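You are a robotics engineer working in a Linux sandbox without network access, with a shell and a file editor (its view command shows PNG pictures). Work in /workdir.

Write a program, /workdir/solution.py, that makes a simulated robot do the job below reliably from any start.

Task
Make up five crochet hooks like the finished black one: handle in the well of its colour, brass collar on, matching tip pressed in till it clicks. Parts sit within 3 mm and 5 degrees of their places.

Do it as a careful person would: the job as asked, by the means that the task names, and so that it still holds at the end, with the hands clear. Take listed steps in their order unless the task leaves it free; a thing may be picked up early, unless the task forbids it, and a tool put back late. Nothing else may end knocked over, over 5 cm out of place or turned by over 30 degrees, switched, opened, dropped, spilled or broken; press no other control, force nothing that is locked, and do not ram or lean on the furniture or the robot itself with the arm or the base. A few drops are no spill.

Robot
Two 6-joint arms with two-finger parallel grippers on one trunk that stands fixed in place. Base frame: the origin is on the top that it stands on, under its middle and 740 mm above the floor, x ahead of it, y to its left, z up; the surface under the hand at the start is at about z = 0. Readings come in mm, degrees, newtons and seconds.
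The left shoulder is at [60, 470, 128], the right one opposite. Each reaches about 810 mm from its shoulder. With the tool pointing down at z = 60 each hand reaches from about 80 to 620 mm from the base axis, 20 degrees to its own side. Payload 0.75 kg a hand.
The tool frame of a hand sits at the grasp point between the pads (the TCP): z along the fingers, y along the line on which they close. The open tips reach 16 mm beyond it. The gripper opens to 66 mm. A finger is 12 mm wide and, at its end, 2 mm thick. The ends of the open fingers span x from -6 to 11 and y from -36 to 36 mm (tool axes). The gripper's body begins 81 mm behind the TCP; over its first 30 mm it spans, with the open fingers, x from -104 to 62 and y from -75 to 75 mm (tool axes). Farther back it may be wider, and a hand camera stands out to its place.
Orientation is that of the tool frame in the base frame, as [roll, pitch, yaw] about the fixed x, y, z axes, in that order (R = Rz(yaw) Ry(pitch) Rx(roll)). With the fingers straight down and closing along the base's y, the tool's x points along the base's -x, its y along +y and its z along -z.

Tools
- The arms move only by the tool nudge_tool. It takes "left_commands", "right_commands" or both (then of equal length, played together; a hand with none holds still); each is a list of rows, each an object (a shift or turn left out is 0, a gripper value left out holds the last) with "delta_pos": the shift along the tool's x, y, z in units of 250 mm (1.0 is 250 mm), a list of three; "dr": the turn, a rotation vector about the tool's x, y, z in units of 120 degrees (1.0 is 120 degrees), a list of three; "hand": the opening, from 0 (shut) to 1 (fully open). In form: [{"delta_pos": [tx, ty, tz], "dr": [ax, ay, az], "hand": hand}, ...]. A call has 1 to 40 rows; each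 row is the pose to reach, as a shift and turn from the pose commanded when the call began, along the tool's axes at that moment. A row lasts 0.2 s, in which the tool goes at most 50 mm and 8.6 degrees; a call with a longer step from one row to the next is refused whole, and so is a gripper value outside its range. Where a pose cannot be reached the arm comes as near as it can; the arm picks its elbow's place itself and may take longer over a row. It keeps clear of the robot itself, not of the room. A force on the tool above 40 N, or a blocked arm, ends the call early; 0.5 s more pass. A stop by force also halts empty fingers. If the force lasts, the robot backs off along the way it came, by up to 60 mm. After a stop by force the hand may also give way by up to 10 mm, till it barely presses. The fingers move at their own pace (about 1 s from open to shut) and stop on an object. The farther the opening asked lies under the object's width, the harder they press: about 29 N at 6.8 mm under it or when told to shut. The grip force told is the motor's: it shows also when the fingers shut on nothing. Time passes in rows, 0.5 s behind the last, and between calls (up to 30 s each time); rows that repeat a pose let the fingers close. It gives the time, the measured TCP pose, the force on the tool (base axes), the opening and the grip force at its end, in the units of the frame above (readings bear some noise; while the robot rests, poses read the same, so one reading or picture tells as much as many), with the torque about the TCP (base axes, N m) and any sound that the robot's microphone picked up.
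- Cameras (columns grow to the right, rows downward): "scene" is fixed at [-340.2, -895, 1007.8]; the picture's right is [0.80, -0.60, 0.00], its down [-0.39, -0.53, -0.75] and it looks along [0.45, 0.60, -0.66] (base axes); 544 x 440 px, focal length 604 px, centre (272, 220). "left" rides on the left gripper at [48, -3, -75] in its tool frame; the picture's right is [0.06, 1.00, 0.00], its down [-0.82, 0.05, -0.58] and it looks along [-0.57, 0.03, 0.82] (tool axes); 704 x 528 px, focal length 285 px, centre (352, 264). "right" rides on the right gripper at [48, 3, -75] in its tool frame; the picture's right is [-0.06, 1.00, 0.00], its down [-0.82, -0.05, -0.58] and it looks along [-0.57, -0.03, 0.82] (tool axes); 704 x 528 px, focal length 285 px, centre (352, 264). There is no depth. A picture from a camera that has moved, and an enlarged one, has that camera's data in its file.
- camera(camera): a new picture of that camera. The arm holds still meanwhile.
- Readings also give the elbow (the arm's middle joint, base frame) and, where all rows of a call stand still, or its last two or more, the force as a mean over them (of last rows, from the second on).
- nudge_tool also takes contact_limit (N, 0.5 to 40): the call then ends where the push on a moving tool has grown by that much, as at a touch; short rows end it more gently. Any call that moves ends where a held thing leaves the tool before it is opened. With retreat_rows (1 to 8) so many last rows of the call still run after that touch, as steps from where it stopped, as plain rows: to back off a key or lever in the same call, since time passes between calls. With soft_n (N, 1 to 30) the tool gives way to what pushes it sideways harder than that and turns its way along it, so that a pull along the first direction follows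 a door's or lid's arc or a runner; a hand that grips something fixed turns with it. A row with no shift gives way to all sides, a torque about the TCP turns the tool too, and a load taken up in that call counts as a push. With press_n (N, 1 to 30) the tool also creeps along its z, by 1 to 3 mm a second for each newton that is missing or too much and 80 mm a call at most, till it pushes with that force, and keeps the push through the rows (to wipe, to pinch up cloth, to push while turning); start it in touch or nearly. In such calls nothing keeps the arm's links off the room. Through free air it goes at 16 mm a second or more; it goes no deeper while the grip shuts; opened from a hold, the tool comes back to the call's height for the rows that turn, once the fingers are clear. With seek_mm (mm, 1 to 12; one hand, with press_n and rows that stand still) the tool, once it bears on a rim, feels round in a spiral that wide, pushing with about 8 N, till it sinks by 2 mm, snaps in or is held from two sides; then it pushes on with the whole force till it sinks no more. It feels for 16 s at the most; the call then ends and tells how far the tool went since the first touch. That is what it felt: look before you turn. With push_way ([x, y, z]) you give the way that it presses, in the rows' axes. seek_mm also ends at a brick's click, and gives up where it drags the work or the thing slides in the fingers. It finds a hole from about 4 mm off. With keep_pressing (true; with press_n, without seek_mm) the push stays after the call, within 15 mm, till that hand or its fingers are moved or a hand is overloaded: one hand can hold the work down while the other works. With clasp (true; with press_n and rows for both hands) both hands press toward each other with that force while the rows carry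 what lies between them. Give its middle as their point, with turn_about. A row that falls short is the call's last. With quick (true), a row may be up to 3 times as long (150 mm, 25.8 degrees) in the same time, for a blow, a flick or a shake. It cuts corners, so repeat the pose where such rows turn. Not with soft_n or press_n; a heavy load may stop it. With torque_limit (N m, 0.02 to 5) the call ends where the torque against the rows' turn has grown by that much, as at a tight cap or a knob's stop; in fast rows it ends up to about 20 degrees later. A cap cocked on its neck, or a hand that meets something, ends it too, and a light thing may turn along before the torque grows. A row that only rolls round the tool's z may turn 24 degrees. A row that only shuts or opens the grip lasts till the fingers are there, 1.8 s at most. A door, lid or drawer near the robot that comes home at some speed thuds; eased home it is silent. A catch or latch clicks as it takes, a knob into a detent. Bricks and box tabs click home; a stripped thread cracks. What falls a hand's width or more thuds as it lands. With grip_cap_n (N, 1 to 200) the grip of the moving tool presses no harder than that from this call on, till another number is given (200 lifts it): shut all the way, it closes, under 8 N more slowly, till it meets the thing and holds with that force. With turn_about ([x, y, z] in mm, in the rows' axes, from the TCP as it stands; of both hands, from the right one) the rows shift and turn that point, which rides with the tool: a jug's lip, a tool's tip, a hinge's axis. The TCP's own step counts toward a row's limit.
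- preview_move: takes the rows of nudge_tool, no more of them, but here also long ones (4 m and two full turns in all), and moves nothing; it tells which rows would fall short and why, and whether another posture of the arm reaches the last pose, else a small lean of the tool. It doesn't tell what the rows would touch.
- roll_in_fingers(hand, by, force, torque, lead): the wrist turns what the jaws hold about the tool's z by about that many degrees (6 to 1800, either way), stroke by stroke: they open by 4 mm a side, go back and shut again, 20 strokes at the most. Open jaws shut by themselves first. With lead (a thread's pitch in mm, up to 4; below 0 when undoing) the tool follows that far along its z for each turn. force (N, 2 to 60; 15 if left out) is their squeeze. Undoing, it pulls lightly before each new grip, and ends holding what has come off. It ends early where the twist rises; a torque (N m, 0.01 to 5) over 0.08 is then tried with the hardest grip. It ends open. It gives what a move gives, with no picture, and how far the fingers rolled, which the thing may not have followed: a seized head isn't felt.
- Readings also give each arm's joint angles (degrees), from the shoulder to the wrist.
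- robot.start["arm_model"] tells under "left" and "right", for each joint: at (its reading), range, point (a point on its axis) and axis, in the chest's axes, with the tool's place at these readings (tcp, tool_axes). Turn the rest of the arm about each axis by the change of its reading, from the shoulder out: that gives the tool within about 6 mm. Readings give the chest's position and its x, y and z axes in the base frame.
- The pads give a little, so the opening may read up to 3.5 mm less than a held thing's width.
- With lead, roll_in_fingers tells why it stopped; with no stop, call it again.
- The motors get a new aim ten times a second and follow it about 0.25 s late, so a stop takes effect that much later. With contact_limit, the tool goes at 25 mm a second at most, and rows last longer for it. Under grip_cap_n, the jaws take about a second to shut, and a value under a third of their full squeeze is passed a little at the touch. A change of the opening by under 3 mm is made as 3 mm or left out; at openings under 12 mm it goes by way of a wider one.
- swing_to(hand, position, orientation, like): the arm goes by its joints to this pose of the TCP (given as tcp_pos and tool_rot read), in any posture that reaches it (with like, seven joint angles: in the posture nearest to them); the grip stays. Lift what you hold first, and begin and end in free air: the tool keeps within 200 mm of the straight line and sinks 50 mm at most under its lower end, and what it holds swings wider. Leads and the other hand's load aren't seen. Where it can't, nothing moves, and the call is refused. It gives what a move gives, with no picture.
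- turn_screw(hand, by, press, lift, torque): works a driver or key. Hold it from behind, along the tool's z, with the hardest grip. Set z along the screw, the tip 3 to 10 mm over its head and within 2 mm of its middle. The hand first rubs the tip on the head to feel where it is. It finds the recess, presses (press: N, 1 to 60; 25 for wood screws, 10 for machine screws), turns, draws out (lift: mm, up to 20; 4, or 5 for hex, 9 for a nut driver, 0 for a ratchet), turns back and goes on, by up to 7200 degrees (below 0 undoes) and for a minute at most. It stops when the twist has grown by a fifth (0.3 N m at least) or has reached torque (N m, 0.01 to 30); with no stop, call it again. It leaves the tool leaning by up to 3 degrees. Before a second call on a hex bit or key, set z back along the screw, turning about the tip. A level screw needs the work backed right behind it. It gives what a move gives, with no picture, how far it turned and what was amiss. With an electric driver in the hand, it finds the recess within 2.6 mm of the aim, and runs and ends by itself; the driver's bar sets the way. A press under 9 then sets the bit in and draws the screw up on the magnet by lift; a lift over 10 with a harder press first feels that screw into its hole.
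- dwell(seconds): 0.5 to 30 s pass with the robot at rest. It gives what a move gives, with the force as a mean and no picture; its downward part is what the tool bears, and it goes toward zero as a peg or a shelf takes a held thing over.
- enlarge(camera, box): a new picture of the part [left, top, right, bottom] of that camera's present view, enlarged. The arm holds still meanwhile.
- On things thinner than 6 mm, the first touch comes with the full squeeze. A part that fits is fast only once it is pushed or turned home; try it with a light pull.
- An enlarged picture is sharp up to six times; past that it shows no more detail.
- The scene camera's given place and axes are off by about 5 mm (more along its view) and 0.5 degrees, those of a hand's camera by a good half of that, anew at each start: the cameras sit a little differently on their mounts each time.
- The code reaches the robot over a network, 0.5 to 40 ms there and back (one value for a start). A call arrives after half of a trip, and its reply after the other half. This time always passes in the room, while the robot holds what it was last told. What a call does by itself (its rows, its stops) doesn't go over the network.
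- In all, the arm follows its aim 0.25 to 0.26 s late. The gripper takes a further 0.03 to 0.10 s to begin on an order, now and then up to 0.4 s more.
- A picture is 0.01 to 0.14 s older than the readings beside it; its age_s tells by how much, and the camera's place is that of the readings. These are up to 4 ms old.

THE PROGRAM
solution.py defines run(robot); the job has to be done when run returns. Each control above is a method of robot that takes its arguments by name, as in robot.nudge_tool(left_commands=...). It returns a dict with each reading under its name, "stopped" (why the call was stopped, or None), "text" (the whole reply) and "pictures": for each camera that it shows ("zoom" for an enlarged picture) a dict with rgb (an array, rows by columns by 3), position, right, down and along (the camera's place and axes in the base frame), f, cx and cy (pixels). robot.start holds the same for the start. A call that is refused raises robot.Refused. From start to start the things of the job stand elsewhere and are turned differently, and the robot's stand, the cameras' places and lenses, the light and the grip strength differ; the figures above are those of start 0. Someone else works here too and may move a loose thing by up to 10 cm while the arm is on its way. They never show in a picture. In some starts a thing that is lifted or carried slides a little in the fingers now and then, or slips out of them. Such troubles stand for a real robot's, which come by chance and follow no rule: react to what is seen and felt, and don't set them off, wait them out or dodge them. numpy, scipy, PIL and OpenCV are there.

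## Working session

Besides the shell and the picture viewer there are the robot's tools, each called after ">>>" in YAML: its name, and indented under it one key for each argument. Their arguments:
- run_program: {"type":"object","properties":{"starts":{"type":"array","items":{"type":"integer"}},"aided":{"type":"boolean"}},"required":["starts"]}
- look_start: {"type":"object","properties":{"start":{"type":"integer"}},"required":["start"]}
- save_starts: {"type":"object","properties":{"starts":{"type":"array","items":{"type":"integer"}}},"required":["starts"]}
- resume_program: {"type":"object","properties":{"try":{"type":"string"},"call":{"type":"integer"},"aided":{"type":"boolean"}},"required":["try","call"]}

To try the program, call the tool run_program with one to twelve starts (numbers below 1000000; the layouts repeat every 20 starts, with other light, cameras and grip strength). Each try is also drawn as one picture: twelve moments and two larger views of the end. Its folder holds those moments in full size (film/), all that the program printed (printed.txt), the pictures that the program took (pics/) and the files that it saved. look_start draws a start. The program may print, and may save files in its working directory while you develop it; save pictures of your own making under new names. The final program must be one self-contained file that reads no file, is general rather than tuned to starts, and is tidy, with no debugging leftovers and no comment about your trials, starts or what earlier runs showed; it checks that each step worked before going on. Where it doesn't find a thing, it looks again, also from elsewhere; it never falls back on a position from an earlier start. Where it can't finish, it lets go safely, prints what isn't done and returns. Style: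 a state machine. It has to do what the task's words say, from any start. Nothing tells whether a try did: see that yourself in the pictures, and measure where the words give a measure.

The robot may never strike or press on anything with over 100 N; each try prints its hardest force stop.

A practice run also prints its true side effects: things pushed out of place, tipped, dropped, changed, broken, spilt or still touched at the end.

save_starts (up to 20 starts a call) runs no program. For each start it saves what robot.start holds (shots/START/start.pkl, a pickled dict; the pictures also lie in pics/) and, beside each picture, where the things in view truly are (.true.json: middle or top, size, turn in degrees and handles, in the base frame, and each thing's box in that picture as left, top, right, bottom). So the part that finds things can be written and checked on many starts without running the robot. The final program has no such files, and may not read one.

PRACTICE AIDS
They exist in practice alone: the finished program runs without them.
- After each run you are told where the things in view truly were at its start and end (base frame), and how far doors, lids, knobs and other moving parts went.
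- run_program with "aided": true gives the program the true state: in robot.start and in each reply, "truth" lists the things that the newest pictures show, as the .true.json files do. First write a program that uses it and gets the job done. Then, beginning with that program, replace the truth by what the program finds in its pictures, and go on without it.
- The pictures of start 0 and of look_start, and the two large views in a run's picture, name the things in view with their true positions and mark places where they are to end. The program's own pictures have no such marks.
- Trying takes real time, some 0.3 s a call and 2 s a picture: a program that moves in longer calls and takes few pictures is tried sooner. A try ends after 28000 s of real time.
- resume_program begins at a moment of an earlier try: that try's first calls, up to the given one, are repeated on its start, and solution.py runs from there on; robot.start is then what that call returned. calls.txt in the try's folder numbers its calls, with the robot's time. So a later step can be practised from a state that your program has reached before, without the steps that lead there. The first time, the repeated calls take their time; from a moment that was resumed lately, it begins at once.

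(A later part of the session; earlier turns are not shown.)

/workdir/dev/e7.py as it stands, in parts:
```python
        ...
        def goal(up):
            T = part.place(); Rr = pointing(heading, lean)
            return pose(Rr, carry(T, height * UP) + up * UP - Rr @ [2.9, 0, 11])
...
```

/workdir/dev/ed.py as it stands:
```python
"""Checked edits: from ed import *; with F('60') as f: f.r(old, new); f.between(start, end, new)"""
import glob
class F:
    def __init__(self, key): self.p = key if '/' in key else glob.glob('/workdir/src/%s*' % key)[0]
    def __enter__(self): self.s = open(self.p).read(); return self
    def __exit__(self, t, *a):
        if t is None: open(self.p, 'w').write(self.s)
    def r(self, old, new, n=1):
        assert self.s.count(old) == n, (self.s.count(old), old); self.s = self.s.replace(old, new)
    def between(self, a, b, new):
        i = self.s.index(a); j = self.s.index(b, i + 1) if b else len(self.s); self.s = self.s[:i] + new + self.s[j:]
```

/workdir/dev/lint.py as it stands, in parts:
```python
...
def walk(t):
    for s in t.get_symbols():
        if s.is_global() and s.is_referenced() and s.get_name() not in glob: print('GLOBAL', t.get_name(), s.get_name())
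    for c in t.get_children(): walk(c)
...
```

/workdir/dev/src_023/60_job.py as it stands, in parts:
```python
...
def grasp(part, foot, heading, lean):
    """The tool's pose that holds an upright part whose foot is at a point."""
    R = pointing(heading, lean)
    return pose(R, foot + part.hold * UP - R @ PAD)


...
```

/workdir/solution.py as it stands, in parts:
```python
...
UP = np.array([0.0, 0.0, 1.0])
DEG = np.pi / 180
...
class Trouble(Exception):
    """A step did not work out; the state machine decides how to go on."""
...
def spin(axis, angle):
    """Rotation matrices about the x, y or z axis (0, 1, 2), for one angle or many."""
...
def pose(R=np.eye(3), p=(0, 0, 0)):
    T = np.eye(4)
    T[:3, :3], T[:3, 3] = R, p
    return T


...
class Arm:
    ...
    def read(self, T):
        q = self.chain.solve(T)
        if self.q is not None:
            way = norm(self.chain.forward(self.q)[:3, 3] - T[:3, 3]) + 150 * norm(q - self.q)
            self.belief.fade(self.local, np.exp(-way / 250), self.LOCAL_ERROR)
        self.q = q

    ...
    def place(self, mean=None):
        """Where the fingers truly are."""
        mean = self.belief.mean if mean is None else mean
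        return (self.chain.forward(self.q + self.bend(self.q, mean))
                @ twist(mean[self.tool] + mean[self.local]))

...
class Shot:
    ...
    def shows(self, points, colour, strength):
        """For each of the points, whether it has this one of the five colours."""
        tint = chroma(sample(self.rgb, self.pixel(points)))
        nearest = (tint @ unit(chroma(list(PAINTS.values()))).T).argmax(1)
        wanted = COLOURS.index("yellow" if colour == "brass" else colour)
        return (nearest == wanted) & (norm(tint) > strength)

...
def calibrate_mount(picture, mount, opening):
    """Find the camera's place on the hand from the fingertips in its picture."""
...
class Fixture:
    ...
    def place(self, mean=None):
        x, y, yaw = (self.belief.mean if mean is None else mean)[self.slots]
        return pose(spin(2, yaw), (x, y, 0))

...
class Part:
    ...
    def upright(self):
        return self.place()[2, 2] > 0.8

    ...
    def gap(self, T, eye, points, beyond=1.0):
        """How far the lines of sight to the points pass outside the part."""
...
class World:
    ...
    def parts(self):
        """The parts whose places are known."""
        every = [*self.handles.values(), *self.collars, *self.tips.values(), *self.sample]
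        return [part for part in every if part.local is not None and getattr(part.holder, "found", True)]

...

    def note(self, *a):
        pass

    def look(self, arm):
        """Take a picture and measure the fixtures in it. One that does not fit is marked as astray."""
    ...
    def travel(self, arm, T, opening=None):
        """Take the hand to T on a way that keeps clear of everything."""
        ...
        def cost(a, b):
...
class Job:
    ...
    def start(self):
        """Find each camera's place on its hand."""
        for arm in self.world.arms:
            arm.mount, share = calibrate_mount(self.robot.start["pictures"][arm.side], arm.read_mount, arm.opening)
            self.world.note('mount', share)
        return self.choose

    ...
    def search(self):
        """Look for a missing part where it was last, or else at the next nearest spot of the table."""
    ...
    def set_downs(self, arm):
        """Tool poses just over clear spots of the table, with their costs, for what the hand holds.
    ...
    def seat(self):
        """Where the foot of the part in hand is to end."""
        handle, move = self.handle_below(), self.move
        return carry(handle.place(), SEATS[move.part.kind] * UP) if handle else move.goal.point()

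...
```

```bash
cd /workdir; cat src/30_vision.py src/40_things.py
```

```text
# ---------------------------------------------------------------- edges and pictures
# An edge model is an array with one row per edge point: its place, the edge's direction, the
# way out of the shape, and weights of the log colour that is higher inside than outside.

COLOURS = ("red", "yellow", "green", "blue", "purple")
CONTRAST = {"red": (1, -0.6, -0.4), "yellow": (0.4, 0.5, -0.9), "green": (-0.8, 0.8, 0),
            "blue": (-0.8, 0, 0.8), "purple": (0.1, -0.8, 0.7), "brass": (0.8, 0.4, -1.0),
            "black": (-0.4, -0.3, -0.3), "grey": (-0.8, 0.1, 0.7), "light": (0.2, 0.4, 0.5), "any": (0, 0, 0)}
PAINTS = {"red": (170, 32, 35), "yellow": (200, 155, 20), "green": (35, 120, 55), "blue": (40, 80, 165),
          "purple": (115, 45, 140)}


def chroma(rgb):
    tone = np.log(np.asarray(rgb, float) + 10)
    return tone - tone.mean(-1, keepdims=True)


def edge_points(points, along, out, colour):
    return np.hstack(np.broadcast_arrays(points, along, out, np.array(CONTRAST[colour], float)))


def line_edge(a, b, out, count, colour):
    a, b = np.array(a, float), np.array(b, float)
    return edge_points(a + (b - a) * (np.arange(count)[:, None] + 0.5) / count, unit(b - a), out, colour)


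def ring_edge(centre, radius, count, colour, out=(1, 0)):
    R = spin(2, (np.arange(count) + 0.5) * 2 * np.pi / count)
    return edge_points(centre + radius * R[..., 0], R[..., 1], out[0] * R[..., 0] + out[1] * UP, colour)


def carry_edges(T, edges):
    R = T[:3, :3].T
    return np.hstack([carry(T, edges[:, :3]), edges[:, 3:6] @ R, edges[:, 6:9] @ R, edges[:, 9:]])


def camera_pose(picture):
    axes = np.array([picture["right"], picture["down"], picture["along"]], float).T
    return pose(rotation(rotation_vector(axes)), picture["position"])


def finger_edges(opening):
    edges = []
    for side in (-1, 1):
        near, far = (np.array([x, side * opening / 2, 15.5]) for x in (7.7, -1.9))
        back, inner = np.array([0.211, side * 0.4, -1]), np.array([-0.321, side * 0.08, -1])
        corner = near + [0, side * 3.0, 0]
        edges += [line_edge(near - [1.4, 0, 0], far + [1.4, 0, 0], [0, -side, 0], 8, "black"),
                  line_edge(corner + 2 * back, corner + 26 * back, [1, 0, 1], 12, "black"),
                  line_edge(far + 2 * inner, far + 22 * inner, [0, -side, 0], 12, "black")]
    return np.vstack(edges)


def finger_hulls(opening):
    """Each finger as a convex body: rows of a face's normal and offset, in the tool frame."""
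    slices = ((15.5, -1.9, 7.7, 0, 3), (-40, -22, 20, 4, 26), (-55, -29, 29, 5, 30), (-77, -29, 29, 5, 30))
    return [ConvexHull([(x, side * (opening / 2 + y), z) for z, x0, x1, y0, y1 in slices
                        for x in (x0, x1) for y in (y0, y1)]).equations for side in (-1, 1)]


def sample(image, pixels, blend=cv2.INTER_LINEAR):
    flat = pixels.astype(np.float32).reshape(len(pixels), -1, 2)
    values = cv2.remap(image, flat, None, blend, borderMode=cv2.BORDER_CONSTANT, borderValue=[np.nan] * 3)
    return values.reshape(pixels.shape[:-1] + (3,))


class Shot:
    """A picture with the best guess of its camera's pose."""

    def __init__(self, picture, T, mount=None, opening=0.0):
        self.rgb = np.asarray(picture["rgb"], np.float32)
        self.size = np.array(self.rgb.shape[1::-1])
        self.focal, self.centre = picture["f"], np.array([picture["cx"], picture["cy"]]) - 0.5
        self.T = T
        self.fingers = [] if mount is None else [faces @ mount for faces in finger_hulls(opening)]
        self.tones = None

    @property
    def eye(self):
        return self.T[:3, 3]

    def local(self, points):
        return (points - self.eye) @ self.T[:3, :3]

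    def project(self, local):
        return self.centre + self.focal * local[..., :2] / np.maximum(local[..., 2:], 1)

    def pixel(self, points):
        return self.project(self.local(points))

    def behind_fingers(self, local):
        hidden = np.zeros(len(local), bool)
        for faces in self.fingers:
            slope = local @ faces[:, :3].T
            cut = (1.2 - faces[:, 3]) / np.where(np.abs(slope) < 1e-9, 1e-9, slope)
            hidden |= np.where(slope < 0, cut, 0).max(1) < np.minimum(np.where(slope < 0, 1, cut).min(1), 1)
        return hidden

    def sees(self, points):
        local = self.local(points)
        pixels = self.project(local)
        return ((local[:, 2] > 20) & (pixels > 5).all(1) & (pixels < self.size - 6).all(1)
                & ~self.behind_fingers(local))

    def shows(self, points, colour, strength):
        """For each of the points, whether it has this one of the five colours."""
        tint = chroma(sample(self.rgb, self.pixel(points)))
        nearest = (tint @ unit(chroma(list(PAINTS.values()))).T).argmax(1)
        wanted = COLOURS.index("yellow" if colour == "brass" else colour)
        return (nearest == wanted) & (norm(tint) > strength)

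    def match(self, edges, reach, shiny=False):
        """Look for each edge along its normal, within `reach` pixels.

        Returns how far out it lies, whether it was seen, and the pixels it moves per mm.
        """
        points, local = edges[:, :3], self.local(edges[:, :3])
        pixels = self.project(local)
        along = unit(self.pixel(points + 0.05 * edges[:, 3:6]) - pixels)
        normal = along[:, ::-1] * [1, -1]
        normal *= np.where((normal * (self.pixel(points + 0.05 * edges[:, 6:9]) - pixels)).sum(1) < 0, -1, 1)[:, None]
        gain = np.c_[normal * self.focal, -(normal * (pixels - self.centre)).sum(1)] / local[:, 2:]

        steps = np.arange(-reach - 2, reach + 2.01, 0.5)
        rgb = sample(self.rgb, pixels[:, None, None] + normal[:, None, None] * steps[:, None, None]
                     + along[:, None, None] * np.array([[-1], [0], [1]])).mean(2)
        if shiny:  # glints on brass would outshine its outline, so they are tinted and dimmed
            rgb *= 1 - np.clip((rgb[..., 1:2] - 190) / 50, 0, 1) * [0, 0.2, 0.6]
            rgb *= 110 / np.maximum(rgb.max(-1, keepdims=True), 110)
        tone = np.log(rgb + 12)
        step = np.nan_to_num(tone[:, :-8] + tone[:, 1:-7] + tone[:, 2:-6] - tone[:, 8:] - tone[:, 7:-1] - tone[:, 6:-2]) / 3
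        contrast = np.where(edges[:, 9:].any(1)[:, None], np.einsum("nkc,nc->nk", step, edges[:, 9:]), 0.7 * norm(step))
        sharpness = np.nan_to_num(norm(rgb[:, 3:-5] - rgb[:, 5:-3]))
        best = (np.clip(contrast, 0, 0.5) * np.sqrt(sharpness) * np.exp(-0.5 * (steps[4:-4] / reach) ** 2)).argmax(1)
        rows = np.arange(len(edges))
        across = np.nan_to_num(rgb[rows[:, None], best[:, None] + np.arange(9)])
        drop = -np.diff(np.einsum("nkc,nc->nk", across, unit(across[:, :2].sum(1) - across[:, -2:].sum(1))))
        drop = np.clip(drop - 0.3 * drop.max(1, keepdims=True), 0, None)
        offset = steps[best + 4] + drop @ np.arange(-1.75, 1.76, 0.5) / np.maximum(drop.sum(1), 1e-6)
        return offset, contrast[rows, best] > 0.06, gain @ self.T[:3, :3].T

    def sweep(self, edges, shifts, gap):
        """How well the edges fit the picture at each of the shifts."""
        if self.tones is None:
            self.tones = np.log(cv2.GaussianBlur(self.rgb, (0, 0), 0.8) + 12)
            cells = np.stack(np.meshgrid(*(np.arange(2, n, 4) for n in self.size)), -1)
            rays = np.concatenate([(cells - self.centre) / self.focal, np.ones_like(cells[..., :1])], -1)
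            hidden = self.behind_fingers(500 * rays.reshape(-1, 3)).reshape(cells.shape[:2])
            self.tones[cv2.resize(hidden.astype(np.uint8), tuple(self.size.tolist())) > 0] = np.nan
        moves = (shifts @ self.T[:3, :3]).astype(np.float32)
        tones = []
        for side in (-gap, gap):
            local = self.local(edges[:, :3] + side * edges[:, 6:9]).astype(np.float32)
            scale = np.float32(self.focal) / np.maximum(local[:, 2:] + moves[:, 2], 1)
            pixels = np.stack([(local[:, i:i + 1] + moves[:, i]) * scale + np.float32(self.centre[i])
                               for i in (0, 1)], -1)
            tones.append(sample(self.tones, pixels, cv2.INTER_NEAREST))
        contrast = ((tones[0] - tones[1]) @ edges[:, 9:, None].astype(np.float32))[..., 0]
        return np.clip(np.nan_to_num(contrast), -0.15, 0.3).sum(0)


def robust_step(H, offset, information, pull, reach):
    """The change that best explains the edges' offsets and a prior, and what is known after it."""
    step = np.zeros(H.shape[1])
    noise = max(0.35, reach / 5) ** 2 * max(1.0, len(H) / 30)
    for width in (reach / 2, reach / 4, reach / 4):
        weight = 1 / (1 + ((offset - H @ step) / width) ** 2) / noise
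        total = information + H.T @ (H * weight[:, None])
        step = np.linalg.solve(total, H.T @ (weight * offset) + information @ pull)
    return step, total


def rigid_gain(points, gain, pivot):
    """Pixels that edges move per twist of their body about the pivot."""
    return np.hstack([gain, np.cross(points - pivot, gain)])


def calibrate_mount(picture, mount, opening):
    """Find the camera's place on the hand from the fingertips in its picture."""
    shot, edges, change = Shot(picture, mount), finger_edges(opening), np.zeros(6)
    information = np.diag(1 / np.array([8, 8, 8, 0.002, 0.002, 0.002]) ** 2)
    for reach in (16, 12, 8, 4, 2, 2):
        moved = carry_edges(twist(change), edges)
        offset, seen, gain = shot.match(moved, reach)
        H = rigid_gain(moved[:, :3], gain, np.zeros(3))
        change = change + robust_step(H[seen], offset[seen], information, -change, reach)[0]
    return inverse(twist(change)) @ mount, np.mean(seen & (np.abs(offset) < 0.7))


# ---------------------------------------------------------------- the things of the job

WELL_DEPTH, BOARD_TOP, STEM = 28.0, 19.0, 11.5
SEATS = {"handle": 0.0, "collar": 90.0, "tip": 90.5}  # a part's foot above the handle's foot
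SHANKS = dict(zip(COLOURS, (6, 7, 8, 9, 10)), black=12)
SLOPE, LIP = (60.2, 15.0), (66.25, 3.3)  # the faces of a tip's notch: height at the axis, drop to the front
AROUND, WIDER = np.linspace(0.3, 1.737, 14), 0.035
NOTCH = np.r_[np.c_[AROUND, SLOPE[0] - SLOPE[1] * np.cos(AROUND)], [(AROUND[-1], 64.1), (AROUND[-1], 65.4)],
              np.c_[AROUND, LIP[0] - LIP[1] * np.cos(AROUND)][::-2]] + [WIDER, 0]  # half its outline: angle, height


class Fixture:
    """A block that stands on the table and carries parts."""

    def __init__(self, name, size, belief):
        self.name, self.size, self.belief = name, np.array(size, float), belief
        self.slots = belief.add([1.0, 1.0, 0.01])
        self.top, self.found, self.astray, self.relocations = size[2], False, False, 0

    def place(self, mean=None):
        x, y, yaw = (self.belief.mean if mean is None else mean)[self.slots]
        return pose(spin(2, yaw), (x, y, 0))

    def covers(self, points):
        return (np.abs(carry(inverse(self.place()), points))[..., :2] < self.size[:2] / 2).all(-1)

    def sides(self):
        for axis, sign in itertools.product((0, 1), (-1, 1)):
            out, along = sign * np.eye(3)[axis], np.eye(3)[1 - axis] * self.size / 2
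            yield out * self.size / 2 - along, out * self.size / 2 + along, out, int(norm(along) / 6)

    def edges(self, T, eye):
        eye, lift, edges = carry(inverse(T), eye), self.top * UP, []
        for a, b, out, count in self.sides():
            facing = (eye - a) @ out > 0
            edges.append(line_edge(a + lift * (not facing), b + lift * (not facing), out, count, "grey"))
        return carry_edges(T, np.vstack(edges))


class Stand(Fixture):
    """The wooden stand: six wells in a row, each with a dot of its colour beside it."""

    def __init__(self, belief):
        super().__init__("stand", (300, 80, 39), belief)
        self.wells = {c: np.array([48.0 * k - 120, 11.9, self.top]) for k, c in enumerate(SHANKS)}
        self.dots = {c: well - [0, 35.2, 0] for c, well in self.wells.items()}
        self.model = np.vstack(
            [ring_edge(dot, 9.8, 14, colour) for colour, dot in self.dots.items()]
            + [ring_edge(self.wells[colour], 9.4, 10, "black") for colour in COLOURS]
            + [line_edge(a + self.top * UP, b + self.top * UP, out, count // 2 + 2, "light")
               for a, b, out, count in self.sides()])

    def edges(self, T, eye):
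        return carry_edges(T, self.model)


class Part:
    """A turned part. Its frame has the origin at the foot, z along the axis and x out of a tip's notch."""

    def __init__(self, kind, colour):
        self.kind, self.colour = kind, colour
        self.holder = self.local = self.last = None
        self.fitted, self.facing_known = False, kind != "tip"
        self.setbacks = self.pressings = self.searches = 0
        if kind == "handle":
            self.hold, self.width = 78.0, 18.0
            knots = [(0, 7.5), (1.5, 9), (89.5, 9), (90, 8.5), (90, 6), (101.2, 6), (102, 5.2)]
        elif kind == "collar":
            self.hold, self.width = 8.0, 18.0
            knots = [(0, 8.15), (0.8, 8.93), (11.2, 8.93), (12, 8.15)]
        else:
            self.hold, self.width = 29.0, SHANKS[colour]
            r = self.width / 2
            knots = [(0, 2), (1.5, 3), (STEM, 3), (STEM, 7.5), (14.5, 7.5), (16.5, r), (68, r), (73, 0.8 * r),
                     (77, 0.28 * r)]
        self.length = knots[-1][0]
        self.profile = np.array([(0, 0), *knots, (self.length, 0)], float)  # rows of height and radius
        self.normals = unit(np.diff(self.profile, axis=0) * [1, -1])  # outward and upward, per face
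        self.cones = np.hstack([self.profile[:-1], self.profile[1:]])[self.normals[:, 0] > 0]
        corners = zip(self.profile[1:], self.normals, self.normals[1:])
        self.rings = np.vstack([ring_edge(z * UP, r, 2 * int(4 + 1.2 * r), colour, unit(below + above))
                                for (z, r), below, above in corners if above[1] > below[1]])

    def __str__(self):
        return f"{self.colour} {self.kind}"

    def place(self):
        return self.local if self.holder is None else self.holder.place() @ self.local

    def put(self, T, holder):
        self.holder = holder
        self.local = T if holder is None else inverse(holder.place()) @ T

    def lose(self):
        self.last, self.holder, self.local = self.middle(), None, None
        self.facing_known, self.pressings, self.searches = self.kind != "tip", 0, 0

    def ends(self):
        return carry(self.place(), [0 * UP, self.length * UP])

    def middle(self):
        return self.ends().mean(0)

    def upright(self):
        return self.place()[2, 2] > 0.8

    def on_side(self, slope=0.0):
        """The pose in which the part lies along x with its middle over the origin, or leans on its end there."""
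        droop = (7.5 - self.width / 2) / 53.5 if self.kind == "tip" else 0.0
        R = spin(1, np.pi / 2 + droop - slope)
        lowest = (self.profile @ [R[2, 2], -R[0, 2]]).min()
        return pose(R, [-R[0, 2] * self.length * (1 - np.sign(slope)) / 2, 0, -lowest])

    def gap(self, T, eye, points, beyond=1.0):
        """How far the lines of sight to the points pass outside the part."""
        eye, rays = carry(inverse(T), eye), (points - eye) @ T[:3, :3]
        low, r_low, high, r_high = self.cones.T[:, :, None]
        slope = (r_high - r_low) / (high - low)
        level = np.maximum((rays[:, :2] ** 2).sum(1), 1e-9)
        nearest = -(rays[:, :2] @ eye[:2]) / level
        rise = slope * rays[:, 2]
        nearest = nearest + norm(eye[:2] + nearest[:, None] * rays[:, :2]) * rise / np.sqrt(
            level * np.maximum(level - rise ** 2, 1e-9))
        ends = (np.array([low, high]) - eye[2]) / (rays[:, 2] + 1e-9)
        first, last = np.maximum(ends.min(0), 0), np.minimum(ends.max(0), beyond)
        at = eye + np.clip(nearest, first, last)[..., None] * rays
        gap = np.where(first <= last, norm(at[..., :2]) - r_low - slope * (at[..., 2] - low), np.inf).min(0)
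        in_bore = (norm((eye + rays)[:, :2]) < 4.5) & (np.abs(eye[2] + rays[:, 2] - 11) < 2)
        return np.where(in_bore & (self.kind == "collar"), np.inf, gap)

    def edges(self, T, eye):
        """The outline as seen from the eye, and the mouth of the bore."""
        view, edges = carry(inverse(T), eye), [self.rings]
        for low, r_low, high, r_high in self.cones:
            slope = (r_high - r_low) / (high - low)
            cosine = (r_low + slope * (view[2] - low)) / max(norm(view[:2]), 1e-6)
            for side in (-1, 1) if abs(cosine) < 0.9 and high - low > 2.5 else ():
                out = spin(2, bearing(view) + side * np.arccos(cosine))[:, 0]
                edges.append(line_edge(r_low * out + low * UP, r_high * out + high * UP, out - slope * UP,
                                       int((high - low) / 7) + 2, self.colour))
        edges = np.vstack(edges)
        edges = edges[self.gap(np.eye(4), view, edges[:, :3] + 0.03 * edges[:, 6:9], np.inf) > 0]
        from_above = view[2] > self.length + 0.6 * norm(view[:2])
        if self.kind == "tip":
            edges = edges[(edges[:, 2] < 46) | (edges[:, 2] > 67)]  # the hook's notch lies between
        elif self.kind == "handle" and from_above:
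            edges = np.vstack([edges, ring_edge(101 * UP, 3.1, 12, "black")])
        elif from_above and norm(view) < 135:
            rim, mouth, bottom = (ring_edge(z * UP, r, 18, "any") for z, r in ((12, 8.15), (11.2, 6.4), (0.8, 6.4)))
            through = bottom[:, :2] + (view[:2] - bottom[:, :2]) * 10.4 / (view[2] - 0.8)
            edges = np.vstack([edges, rim, mouth, bottom[norm(through) < 5.8]])
        elif from_above:
            mouth = ring_edge(11.2 * UP, 6.4, 20, self.colour, (-1, 0))
            edges = np.vstack([edges, mouth[mouth[:, :2] @ unit(view[:2]) > 0]])
        return carry_edges(T, edges)

    def notch_edges(self, T, eye):
        """The edges of a tip around its notch: the slope, the lip, and the sides where they are whole."""
        view, radius = carry(inverse(T), eye), self.width / 2
        edges = []
        for side, (level, drop, first) in itertools.product((-1, 1), ((*SLOPE, 0.6), (*LIP, 0.05))):
            angles = np.linspace(first, 1.6, 12)
            out, around = spin(2, side * (angles + WIDER))[..., :2].transpose(2, 0, 1)
            along = unit(side * radius * around + np.outer(drop * np.sin(angles), UP))
            points = radius * out + np.outer(level - drop * np.cos(angles), UP)
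            edges.append(edge_points(points, along, np.cross(along, out), "any")[out @ unit(view * [1, 1, 0]) > 0.3])
        for side in (-1, 1):
            out = spin(2, bearing(view) + side * np.arccos(radius / norm(view[:2])))[:, 0]
            line = line_edge(radius * out + 38 * UP, radius * out + 68 * UP, out, 20, "any")
            low, high = (level - drop * out[0] for level, drop in (SLOPE, LIP))
            edges.append(line[(line[:, 2] < low - 1.2) | (line[:, 2] > high + 1.2) | (out[0] < -0.25)])
        return carry_edges(T, np.vstack(edges))

    def skin(self, T, eye):
        """Points that show the part's colour."""
        if self.kind == "collar" and T[2, 2] > 0.8:
            return carry(T, ring_edge(10 * UP, 8.0, 12, "brass")[:, :3])
        axis = carry(T, np.linspace(0.2, 0.85, 12)[:, None] * self.length * UP)
        return axis + unit(eye - axis) * self.width

    def balls(self, T):
        """Spheres (centre and radius) that stand in for the part."""
        rows = [(z, max(r_low, r_high)) for low, r_low, high, r_high in self.cones if high - low > 2
                for z in np.linspace(low, high, 2 * int((high - low) / 11 + 1) + 1)[1::2]]
        heights, radii = np.array(rows).T
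        return np.c_[carry(T, heights[:, None] * UP), radii]
```

```bash
cd /workdir/dev; cat > /tmp/e.py <<'EOF'
from ed import *
with F('60') as f:
    f.r('''            arm.mount, share = calibrate_mount(self.robot.start["pictures"][arm.side], arm.read_mount, arm.opening)
            self.world.note('mount', share)
''','''            mount, share = calibrate_mount(self.robot.start["pictures"][arm.side], arm.read_mount, arm.opening)
            self.world.note('mount', share)
            if share > 0.4:
                arm.mount = mount
''')
    f.r('''                part.setbacks += goal is not move.goal
''','')
    f.r('''            self.hooks[goal.colour][part.kind], part.fitted = part, True
        return self.choose
''','''            self.hooks[goal.colour][part.kind], part.fitted = part, True
        else:
            part.setbacks += 1
        return self.choose
''')
    f.r('''        balls = np.vstack([other.balls(other.place()) for other in self.world.parts() if other.holder not in self.world.arms])
''','''        resting = [other for other in self.world.parts() if other.holder not in self.world.arms]
        balls = np.vstack([other.balls(other.place()) for other in resting])
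''')
    f.r('''                for part in {"handle": [world.handles[colour]], "collar": world.collars, "tip": [world.tips[colour]]}[kind]:
''','''                parts = {"handle": [world.handles[colour]], "collar": world.collars, "tip": [world.tips[colour]]}
                for part in parts[kind]:
''')
    f.r('''        part = arm.held
        self.world.travel(arm, min(self.set_downs(arm), key=lambda s: s[0])[1])
        for _ in range(10):
''','''        part = arm.held
        for _, T in sorted(self.set_downs(arm), key=lambda s: s[0])[:4]:
            try:
                self.world.travel(arm, T)
                break
            except Trouble as trouble:
                print(f"laying the {part} down: {trouble}")
        else:
            raise Trouble(f"found no spot to lay the {part} down")
        for _ in range(10):
''')
with F('50') as f:
    f.r('''        return len(points) > 0 and shot.shows(points, part.colour, 0.12 if part.kind == "collar" else 0.22).mean() > 0.55
''','''        return len(points) > 0 and shot.shows(points, part.colour, part.tint).mean() > 0.55
''')
    f.r('''shot.shows(points, part.colour, 0.12 if part.kind == "collar" else 0.22) & room''','''shot.shows(points, part.colour, part.tint) & room''')
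    f.r('''                + [pose(spin(2, turn) @ spin(1, lean * DEG), top * UP) @ pose(p=-depth * UP) for depth, lean, turn in leans]
''','''                + [pose(spin(2, turn) @ spin(1, lean * DEG), top * UP) @ pose(p=-depth * UP)
                   for depth, lean, turn in leans]
''')
    f.r('''                return 0.0, np.inf
''','''                return 0.0
''')
    f.r('''(gap.min() < min(3, *room) - 1), gap.min()''','''(gap.min() < min(3, *room) - 1)''')
    f.r('''[cost(start, q)[0] for q in ups], [cost(q, goal)[0] for q in downs]''','''[cost(start, q) for q in ups], [cost(q, goal) for q in downs]''')
    f.r('''sum(cost(a, b)[0] for''','''sum(cost(a, b) for''')
with F('40') as f:
    f.r('''        self.setbacks = self.pressings = self.searches = 0
''','''        self.setbacks = self.pressings = self.searches = 0
        self.tint = 0.12 if kind == "collar" else 0.22  # the least strength of its colour in a picture
''')
with F('30') as f:
    f.r('''        step = np.nan_to_num(tone[:, :-8] + tone[:, 1:-7] + tone[:, 2:-6] - tone[:, 8:] - tone[:, 7:-1] - tone[:, 6:-2]) / 3
''','''        smooth = (tone[:, :-2] + tone[:, 1:-1] + tone[:, 2:]) / 3
        step = np.nan_to_num(smooth[:, :-6] - smooth[:, 6:])
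''')
EOF
python3 /tmp/e.py; cd ..; cat > dev/final.py <<'EOF'
import glob, re, ast
s = ''.join(open(p).read() for p in sorted(glob.glob('/workdir/src/[0-9]*.py')))
s = s.replace('''    def note(self, *a):
        pass

''', '')
s = ''.join(l for l in s.splitlines(True) if not re.search(r'\.note\(', l))
ast.parse(s)
assert 'note(' not in s
open('/workdir/solution.py', 'w').write(s)
print(len(s.splitlines()), 'lines; long:', [i + 1 for i, l in enumerate(s.splitlines()) if len(l) > 120])
tree = ast.parse(s)
for fn in ast.walk(tree):
    if isinstance(fn, ast.FunctionDef):
        st = {n.id for n in ast.walk(fn) if isinstance(n, ast.Name) and isinstance(n.ctx, ast.Store)} | {a.arg for a in fn.args.args}
        ld = {n.id for n in ast.walk(fn) if isinstance(n, ast.Name) and isinstance(n.ctx, ast.Load)}
        if st - ld - {'_', 'self'}: print('unused local', fn.name, st - ld - {'_', 'self'})
EOF
python3 dev/final.py; python3 dev/lint.py solution.py; grep -n "#" solution.py | grep -v -- "-----"
```

```text
1746 lines; long: [555, 969, 979, 1146, 1545, 1554]
unused local edges {'eye'}
unused local start {'share'}
unused local choose {'move'}
unused local press {'arm'}
16:PLUMB = np.cos(3 * DEG)  # the z of an axis that counts as vertical
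207:    STIFFNESS = np.array([100, 280, 227, 78, 40, 10]) * 1000.0  # of the joints, N mm per radian
208:    SCATTER = np.array([0.1, 0.1, 0.15, 0.14, 0.16, 0.2]) * DEG  # of a joint that sticks and slips
426:# An edge model is an array with one row per edge point: its place, the edge's direction, the
427:# way out of the shape, and weights of the log colour that is higher inside than outside.
551:        if shiny:  # glints on brass would outshine its outline, so they are tinted and dimmed
617:SEATS = {"handle": 0.0, "collar": 90.0, "tip": 90.5}  # a part's foot above the handle's foot
619:SLOPE, LIP = (60.2, 15.0), (66.25, 3.3)  # the faces of a tip's notch: height at the axis, drop to the front
622:              np.c_[AROUND, LIP[0] - LIP[1] * np.cos(AROUND)][::-2]] + [WIDER, 0]  # half its outline: angle, height
690:        self.profile = np.array([(0, 0), *knots, (self.length, 0)], float)  # rows of height and radius
691:        self.normals = unit(np.diff(self.profile, axis=0) * [1, -1])  # outward and upward, per face
758:            edges = edges[(edges[:, 2] < 46) | (edges[:, 2] > 67)]  # the hook's notch lies between
820:        self.blanks = []  # places where something only looked like a part
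1094:            tip.local = tip.local @ pose(spin(2, eye + np.pi))  # it is likely on the far side
1172:PAD = np.array([2.9, 0.0, 11.0])  # where the pads hold a part, in the tool frame
1173:DEPTHS = {"handle": WELL_DEPTH, "collar": 11.3, "tip": STEM}  # from a part's mouth down to its seat
1174:CATCH = 4.3  # how far above its seat a tip rests before it is pressed
1175:FLIP = pose(spin(0, np.pi), 12 * UP)  # a collar is the same from either end
1176:NOTCH_VIEWS = 0.7 * np.abs(np.abs(TURNS - np.pi) - 55 * DEG)  # how poorly the camera sees a notch, per grasp
1177:ACROSS = (90, -90, 72, -72, 108, -108, 55, -55, 125, -125)  # leans, in degrees, that pick up a lying part
1181:PATIENCE = 10  # setbacks with one part before it is left alone
1212:    pad = PAD + 1.5 * UP * (abs(lean) > 40)  # keeps the fingertips off what a part lies on
1222:        self.spares = {kind: [] for kind in SEATS}  # places where parts have stood
1382:            if handle and angle_between(close.eye - handle.ends()[1], UP) > 13 * DEG:  # else the part hides itTraceback (most recent call last):
  File "/tmp/e.py", line 1, in <module>
    from ed import *
ModuleNotFoundError: No module named 'ed'
```

```bash
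cd /workdir/dev; PYTHONPATH=. python3 /tmp/e.py; cat > /tmp/e2.py <<'EOF'
from ed import *
with F('60') as f:
    f.r('''                self.move = move = min(moves, key=lambda m: (m.part.upright(), m.cost))
                self.world.note('plan', move.arm.side, move.part, move.goal.colour, move.cost, move.grasp[:3, 2])
''','''                self.move = min(moves, key=lambda m: (m.part.upright(), m.cost))
                self.world.note('plan', self.move.arm.side, self.move.part, self.move.goal.colour, self.move.cost, self.move.grasp[:3, 2])
''')
    f.r('''        arm, part = self.move.arm, self.move.part
        aside = self.aside()
        part.pressings += 1
''','''        aside = self.aside()
        self.move.part.pressings += 1
''')
    f.r('''self.world.note('pressed', push, part.place()[:3, 3] - self.seat(), part.place()[:2, 2] / DEG, arm.heard)''','''self.world.note('pressed', push, self.move.part.place()[:3, 3] - self.seat(), self.move.part.place()[:2, 2] / DEG, self.move.arm.heard)''')
EOF
PYTHONPATH=. python3 /tmp/e2.py; cd ..; python3 dev/final.py; python3 dev/lint.py solution.py; python3 - <<'EOF'
import numpy as np
tone=np.random.rand(3,40,3)
a=(tone[:, :-8] + tone[:, 1:-7] + tone[:, 2:-6] - tone[:, 8:] - tone[:, 7:-1] - tone[:, 6:-2]) / 3
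s=(tone[:, :-2] + tone[:, 1:-1] + tone[:, 2:]) / 3
print(np.abs(a-(s[:,:-6]-s[:,6:])).max())
EOF
grep -n "def hunt" -A 18 solution.py; grep -n "good" solution.py
```

```text
1760 lines; long: []
unused local edges {'eye'}
2.220446049250313e-16
1031:    def hunt(self, shots, part, centre, half, on=None):
1032-        """Look for a part in a square, in any pose or only standing on one fixture.
1033-
1034-        What the first shot suggests must fit in all of them. Notes the place and returns True if it is found.
1035-        """
1036-        results = []
1037-        for score, T, fixture in sorted(self.candidates(shots[0], part, centre, half, on), key=lambda c: -c[0])[:30]:
1038-            merit, places = score + 0.25 * (T[2, 3] < self.floor(T[:3, 3]) - 5), []
1039-            for shot in shots:
1040-                T, share, count = self.fit_resting(shot, part, T, 3.0, (8, 5, 3, 3))
1041-                merit += share if share > 0.6 and count >= 12 else -np.inf
1042-                places.append(carry(T, part.length / 2 * UP))
1043-            if merit > 0 and self.free(part, places[-1][None])[0]:
1044-                results.append((merit - 0.02 * norm(places[-1] - places[0]), T, fixture))
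1045-        if results:
1046-            part.put(*max(results, key=lambda r: r[0])[1:])
1047-        return bool(results)
1048-
1049-    def refit(self, shot, part, shift, around=0, least=0.48):
966:        good = seen & (np.abs(offset - H @ step) < 0.5 * reach)
967:        return fitted, good.mean(), good.sum()
```

>>> run_program:
  starts: [3000,3001,3002,3003,3005]

```text
start 3000: the program ran to its end; ended at 856 s after 635 calls; force stops 0; side effects: none; picture: runs/037_start3000/film.png
truly, at the start (base frame, mm): hook stand middle [258.0, -5.0, 20.0], turned -11.0 degrees; hook handle middle [363.0, 209.0, 57.0], turned -99.0 degrees; brass collar middle [261.0, -327.0, 25.0], turned -82.0 degrees; hook handle middle [279.0, 254.0, 57.0], turned -99.0 degrees; brass collar middle [267.0, -374.0, 25.0], turned -82.0 degrees; hook handle middle [260.0, 135.0, 57.0], turned -99.0 degrees; brass collar middle [274.0, -422.0, 25.0], turned -82.0 degrees; hook handle middle [353.0, 150.0, 57.0], turned -99.0 degrees; brass collar middle [281.0, -469.0, 25.0], turned -82.0 degrees; hook handle middle [270.0, 194.0, 57.0], turned -99.0 degrees; brass collar middle [288.0, -517.0, 25.0], turned -82.0 degrees; hook tip middle [339.0, -413.0, 46.0], turned -82.0 degrees; hook tip middle [398.0, -440.0, 46.0], turned -82.0 degrees; hook tip middle [348.0, -482.0, 46.0], turned -82.0 degrees; hook tip middle [329.0, -344.0, 46.0], turned -82.0 degrees; hook tip middle [388.0, -370.0, 46.0], turned -82.0 degrees
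truly, at the end (base frame, mm): hook stand middle [258.0, -5.0, 20.0], turned -11.0 degrees; hook handle middle [143.0, 30.0, 62.0], turned -167.0 degrees; brass collar middle [237.0, 12.0, 107.0], turned -29.0 degrees; hook handle middle [190.0, 21.0, 62.0], turned -141.0 degrees; brass collar middle [143.0, 29.0, 107.0], turned -37.0 degrees; hook handle middle [236.0, 11.0, 62.0], turned -110.0 degrees; hook handle middle [284.0, 2.0, 62.0], turned -128.0 degrees; brass collar middle [332.0, -8.0, 107.0], turned -22.0 degrees; hook handle middle [331.0, -8.0, 62.0], turned -112.0 degrees; brass collar middle [190.0, 21.0, 107.0], turned 8.0 degrees; hook tip middle [142.0, 30.0, 140.0], turned -25.0 degrees; hook tip middle [190.0, 21.0, 140.0], turned -12.0 degrees; hook tip middle [236.0, 11.0, 140.0], turned -12.0 degrees; hook tip middle [284.0, 2.0, 140.0], turned -12.0 degrees; hook tip middle [331.0, -8.0, 140.0], turned -11.0 degrees; hook tip board middle [322.0, -416.0, 10.0], turned -82.0 degrees

start 3001: the program ran to its end; ended at 1002 s after 752 calls; force stops 0; side effects: none; picture: runs/037_start3001/film.png
truly, at the start (base frame, mm): hook stand middle [309.0, -131.0, 20.0], turned 23.0 degrees; hook handle middle [329.0, 197.0, 57.0], turned -98.0 degrees; brass collar middle [213.0, -324.0, 25.0], turned -85.0 degrees; hook handle middle [244.0, 239.0, 57.0], turned -98.0 degrees; brass collar middle [217.0, -371.0, 25.0], turned -85.0 degrees; hook handle middle [228.0, 120.0, 57.0], turned -98.0 degrees; brass collar middle [221.0, -419.0, 25.0], turned -85.0 degrees; hook handle middle [321.0, 137.0, 57.0], turned -98.0 degrees; brass collar middle [225.0, -467.0, 25.0], turned -85.0 degrees; hook handle middle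 [236.0, 179.0, 57.0], turned -98.0 degrees; brass collar middle [228.0, -515.0, 25.0], turned -85.0 degrees; hook tip middle [285.0, -414.0, 46.0], turned -85.0 degrees; hook tip middle [343.0, -445.0, 46.0], turned -85.0 degrees; hook tip middle [291.0, -484.0, 46.0], turned -85.0 degrees; hook tip middle [280.0, -344.0, 46.0], turned -85.0 degrees; hook tip middle [337.0, -375.0, 46.0], turned -85.0 degrees
truly, at the end (base frame, mm): hook stand middle [309.0, -131.0, 20.0], turned 23.0 degrees; hook handle middle [194.0, -168.0, 62.0], turned -167.0 degrees; brass collar middle [326.0, -111.0, 107.0], turned -40.0 degrees; hook handle middle [238.0, -149.0, 62.0], turned -135.0 degrees; brass collar middle [282.0, -130.0, 107.0], turned 10.0 degrees; hook handle middle [282.0, -130.0, 62.0], turned -81.0 degrees; brass collar middle [194.0, -168.0, 107.0], turned -22.0 degrees; hook handle middle [326.0, -111.0, 62.0], turned -95.0 degrees; brass collar middle [370.0, -92.0, 107.0], turned -35.0 degrees; hook handle middle [370.0, -92.0, 62.0], turned -62.0 degrees; brass collar middle [238.0, -149.0, 107.0], turned 53.0 degrees; hook tip middle [194.0, -167.0, 140.0], turned 21.0 degrees; hook tip middle [238.0, -148.0, 140.0], turned 20.0 degrees; hook tip middle [282.0, -130.0, 140.0], turned 23.0 degrees; hook tip middle [326.0, -111.0, 140.0], turned 23.0 degrees; hook tip middle [370.0, -92.0, 140.0], turned 25.0 degrees
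approach: the brass collar is not where it was
enter: the blue tip does not go in

start 3002: the program ran to its end; ended at 948 s after 684 calls; force stops 0; side effects: none; picture: runs/037_start3002/film.png
truly, at the start (base frame, mm): hook stand middle [255.0, -142.0, 20.0], turned 149.0 degrees; hook handle middle [375.0, 227.0, 57.0], turned -84.0 degrees; brass collar middle [269.0, -318.0, 25.0], turned -99.0 degrees; hook handle middle [282.0, 247.0, 57.0], turned -84.0 degrees; brass collar middle [261.0, -366.0, 25.0], turned -99.0 degrees; hook handle middle [295.0, 128.0, 57.0], turned -84.0 degrees; brass collar middle [253.0, -413.0, 25.0], turned -99.0 degrees; hook handle middle [381.0, 168.0, 57.0], turned -84.0 degrees; brass collar middle [246.0, -460.0, 25.0], turned -99.0 degrees; hook handle middle [289.0, 188.0, 57.0], turned -84.0 degrees; brass collar middle [238.0, -508.0, 25.0], turned -99.0 degrees; hook tip middle [317.0, -423.0, 46.0], turned -99.0 degrees; hook tip middle [366.0, -467.0, 46.0], turned -99.0 degrees; hook tip middle [306.0, -492.0, 46.0], turned -99.0 degrees; hook tip middle [329.0, -354.0, 46.0], turned -99.0 degrees; hook tip middle [377.0, -398.0, 46.0], turned -99.0 degrees
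truly, at the end (base frame, mm): hook stand middle [255.0, -142.0, 20.0], turned 149.0 degrees; hook handle middle [351.0, -214.0, 62.0], turned -117.0 degrees; brass collar middle [269.0, -164.0, 107.0], turned -60.0 degrees; hook handle middle [310.0, -190.0, 62.0], turned -81.0 degrees; brass collar middle [227.0, -140.0, 107.0], turned -69.0 degrees; hook handle middle [269.0, -165.0, 62.0], turned -62.0 degrees; brass collar middle [351.0, -215.0, 107.0], turned -71.0 degrees; hook handle middle [228.0, -140.0, 62.0], turned -113.0 degrees; brass collar middle [186.0, -115.0, 107.0], turned 1.0 degrees; hook handle middle [187.0, -115.0, 62.0], turned 166.0 degrees; brass collar middle [310.0, -190.0, 107.0], turned -37.0 degrees; hook tip middle [351.0, -214.0, 140.0], turned 148.0 degrees; hook tip middle [310.0, -189.0, 140.0], turned 148.0 degrees; hook tip middle [269.0, -165.0, 140.0], turned 149.0 degrees; hook tip middle [228.0, -140.0, 140.0], turned 148.0 degrees; hook tip middle [187.0, -115.0, 140.0], turned 148.0 degrees
line_up: the purple tip has moved in the fingers

start 3003: the program ran to its end; ended at 981 s after 736 calls; force stops 0; side effects: none; picture: runs/037_start3003/film.png
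truly, at the start (base frame, mm): hook stand middle [245.0, -170.0, 20.0], turned -161.0 degrees; hook handle middle [384.0, 216.0, 57.0], turned -84.0 degrees; brass collar middle [263.0, -335.0, 25.0], turned -92.0 degrees; hook handle middle [291.0, 235.0, 57.0], turned -84.0 degrees; brass collar middle [261.0, -383.0, 25.0], turned -92.0 degrees; hook handle middle [304.0, 116.0, 57.0], turned -84.0 degrees; brass collar middle [260.0, -431.0, 25.0], turned -92.0 degrees; hook handle middle [390.0, 156.0, 57.0], turned -84.0 degrees; brass collar middle [258.0, -479.0, 25.0], turned -92.0 degrees; hook handle middle [297.0, 176.0, 57.0], turned -84.0 degrees; brass collar middle [256.0, -527.0, 25.0], turned -92.0 degrees; hook tip middle [325.0, -433.0, 46.0], turned -92.0 degrees; hook tip middle [378.0, -470.0, 46.0], turned -92.0 degrees; hook tip middle [322.0, -503.0, 46.0], turned -92.0 degrees; hook tip middle [327.0, -363.0, 46.0], turned -92.0 degrees; hook tip middle [381.0, -400.0, 46.0], turned -92.0 degrees
truly, at the end (base frame, mm): hook stand middle [245.0, -169.0, 20.0], turned -161.0 degrees; hook handle middle [363.0, -142.0, 62.0], turned -89.0 degrees; brass collar middle [272.0, -173.0, 107.0], turned -22.0 degrees; hook handle middle [317.0, -157.0, 62.0], turned -105.0 degrees; brass collar middle [317.0, -158.0, 107.0], turned -12.0 degrees; hook handle middle [272.0, -173.0, 62.0], turned -70.0 degrees; brass collar middle [226.0, -189.0, 107.0], turned -10.0 degrees; hook handle middle [226.0, -189.0, 62.0], turned -48.0 degrees; brass collar middle [181.0, -204.0, 107.0], turned -45.0 degrees; hook handle middle [181.0, -204.0, 62.0], turned 23.0 degrees; brass collar middle [363.0, -142.0, 107.0], turned 27.0 degrees; hook tip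 middle [363.0, -142.0, 140.0], turned -162.0 degrees; hook tip middle [317.0, -157.0, 140.0], turned -162.0 degrees; hook tip middle [272.0, -173.0, 140.0], turned -162.0 degrees; hook tip middle [227.0, -189.0, 140.0], turned -162.0 degrees; hook tip middle [182.0, -204.0, 141.0], turned -164.0 degrees

start 3005: the program ran to its end; ended at 921 s after 705 calls; force stops 0; side effects: none; picture: runs/037_start3005/film.png
truly, at the start (base frame, mm): hook stand middle [321.0, -259.0, 20.0], turned 151.0 degrees; hook handle middle [376.0, 102.0, 57.0], turned -110.0 degrees; brass collar middle [268.0, -423.0, 25.0], turned -100.0 degrees; hook handle middle [302.0, 161.0, 57.0], turned -110.0 degrees; brass collar middle [260.0, -470.0, 25.0], turned -100.0 degrees; hook handle middle [261.0, 48.0, 57.0], turned -110.0 degrees; brass collar middle [252.0, -517.0, 25.0], turned -100.0 degrees; hook handle middle [356.0, 45.0, 57.0], turned -110.0 degrees; brass collar middle [244.0, -565.0, 25.0], turned -100.0 degrees; hook handle middle [281.0, 104.0, 57.0], turned -110.0 degrees; brass collar middle [236.0, -612.0, 25.0], turned -100.0 degrees; hook tip middle [316.0, -528.0, 46.0], turned -100.0 degrees; hook tip middle [364.0, -572.0, 46.0], turned -100.0 degrees; hook tip middle [304.0, -597.0, 46.0], turned -100.0 degrees; hook tip middle [328.0, -459.0, 46.0], turned -100.0 degrees; hook tip middle [376.0, -503.0, 46.0], turned -100.0 degrees
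truly, at the end (base frame, mm): hook stand middle [321.0, -258.0, 20.0], turned 151.0 degrees; hook handle middle [420.0, -328.0, 62.0], turned -153.0 degrees; brass collar middle [294.0, -257.0, 107.0], turned -70.0 degrees; hook handle middle [378.0, -304.0, 62.0], turned -155.0 degrees; brass collar middle [252.0, -234.0, 107.0], turned -85.0 degrees; hook handle middle [336.0, -281.0, 62.0], turned -124.0 degrees; brass collar middle [378.0, -305.0, 107.0], turned -43.0 degrees; hook handle middle [294.0, -257.0, 62.0], turned -123.0 degrees; brass collar middle [420.0, -327.0, 107.0], turned -14.0 degrees; hook handle middle [252.0, -234.0, 62.0], turned -69.0 degrees; brass collar middle [336.0, -281.0, 107.0], turned -14.0 degrees; hook tip middle [420.0, -327.0, 140.0], turned 151.0 degrees; hook tip middle [378.0, -304.0, 140.0], turned 148.0 degrees; hook tip middle [336.0, -281.0, 140.0], turned 151.0 degrees; hook tip middle [294.0, -257.0, 140.0], turned 150.0 degrees; hook tip middle [252.0, -234.0, 140.0], turned 150.0 degrees
```

```bash
cd /workdir; ls runs; ls runs/037_start3000 runs/037_start3000/film; ls runs/037_start3000/pics | wc -l; ls runs/037_start3000/pics | tail -20; cat runs/037_start3000/printed.txt; tail -32 runs/037_start3000/calls.txt | cut -c1-200
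```

```text
035_start2011
035_start2012
035_start2013
035_start2014
036_start2015
036_start2016
037_start3000
037_start3001
037_start3002
037_start3003
037_start3005
runs/037_start3000:
calls.txt
film
film.png
pics
printed.txt
solution.py

runs/037_start3000/film:
00_0s.png
01_30s.png
02_94s.png
03_125s.png
04_159s.png
05_199s.png
06_279s.png
07_350s.png
08_433s.png
09_536s.png
10_736s.png
11_856s.png
432
647_zoom.json
647_zoom.png
650_right.json
650_right.png
651_zoom.json
651_zoom.png
654_right.json
654_right.png
655_zoom.json
655_zoom.png
657_right.json
657_right.png
675_right.json
675_right.png
676_zoom.json
676_zoom.png
680_right.json
680_right.png
681_zoom.json
681_zoom.png
604 814.4 s enlarge
605 816.1 s nudge_tool
606 816.1 s camera
607 816.2 s enlarge
608 817.9 s nudge_tool
609 817.9 s camera
610 819.6 s nudge_tool
611 820.9 s nudge_tool
612 822.2 s nudge_tool
613 823.6 s nudge_tool
614 824.9 s nudge_tool
615 826.3 s nudge_tool
616 827.8 s nudge_tool
617 829.4 s nudge_tool
618 830.7 s nudge_tool
619 832.0 s nudge_tool
620 833.4 s nudge_tool
621 834.7 s nudge_tool
622 836.1 s nudge_tool
623 837.4 s nudge_tool
624 839.0 s nudge_tool
625 840.3 s nudge_tool
626 841.4 s nudge_tool
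627 841.4 s camera
628 841.5 s enlarge
629 842.6 s nudge_tool
630 844.1 s nudge_tool
631 847.5 s nudge_tool
632 847.5 s camera
633 847.6 s enlarge
634 852.3 s nudge_tool
635 856.4 s nudge_tool
```

View /workdir/runs/037_start3000/film.png

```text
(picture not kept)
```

```bash
cd /workdir; cat dev/mont.py; ls runs/037_start3000/pics | grep png | tail -16; python3 - <<'EOF'
from PIL import Image
import glob
fs=sorted(glob.glob('/workdir/runs/037_start3000/pics/*_zoom.png'))[-6:]
print(fs)
ims=[Image.open(f) for f in fs]
print(ims[0].size)
W,H=ims[0].size
m=Image.new('RGB',(W*3,H*2))
for i,im in enumerate(ims): m.paste(im,((i%3)*W,(i//3)*H))
m.save('/tmp/a.png')
EOF
```

```text
import sys,cv2,numpy as np
# mont.py cols scale file[:x0,y0,x1,y1] ...
cols=int(sys.argv[1]); sc=float(sys.argv[2]); ims=[]
for a in sys.argv[3:]:
    f,*c=a.split(':'); im=cv2.imread(f)
    if c: x0,y0,x1,y1=map(int,c[0].split(',')); im=im[y0:y1,x0:x1]
    ims.append(cv2.resize(im,None,fx=sc,fy=sc,interpolation=cv2.INTER_AREA if sc<1 else cv2.INTER_CUBIC))
h=max(i.shape[0] for i in ims); w=max(i.shape[1] for i in ims)
ims=[np.pad(i,((0,h-i.shape[0]),(0,w-i.shape[1]),(0,0))) for i in ims]
while len(ims)%cols: ims.append(ims[0]*0)
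cv2.imwrite('/tmp/a.png',np.vstack([np.hstack(ims[i:i+cols]) for i in range(0,len(ims),cols)]))
635_zoom.png
637_right.png
638_zoom.png
640_right.png
641_zoom.png
646_right.png
647_zoom.png
650_right.png
651_zoom.png
654_right.png
655_zoom.png
657_right.png
675_right.png
676_zoom.png
680_right.png
681_zoom.png
['/workdir/runs/037_start3000/pics/641_zoom.png', '/workdir/runs/037_start3000/pics/647_zoom.png', '/workdir/runs/037_start3000/pics/651_zoom.png', '/workdir/runs/037_start3000/pics/655_zoom.png', '/workdir/runs/037_start3000/pics/676_zoom.png', '/workdir/runs/037_start3000/pics/681_zoom.png']
(704, 528)
```

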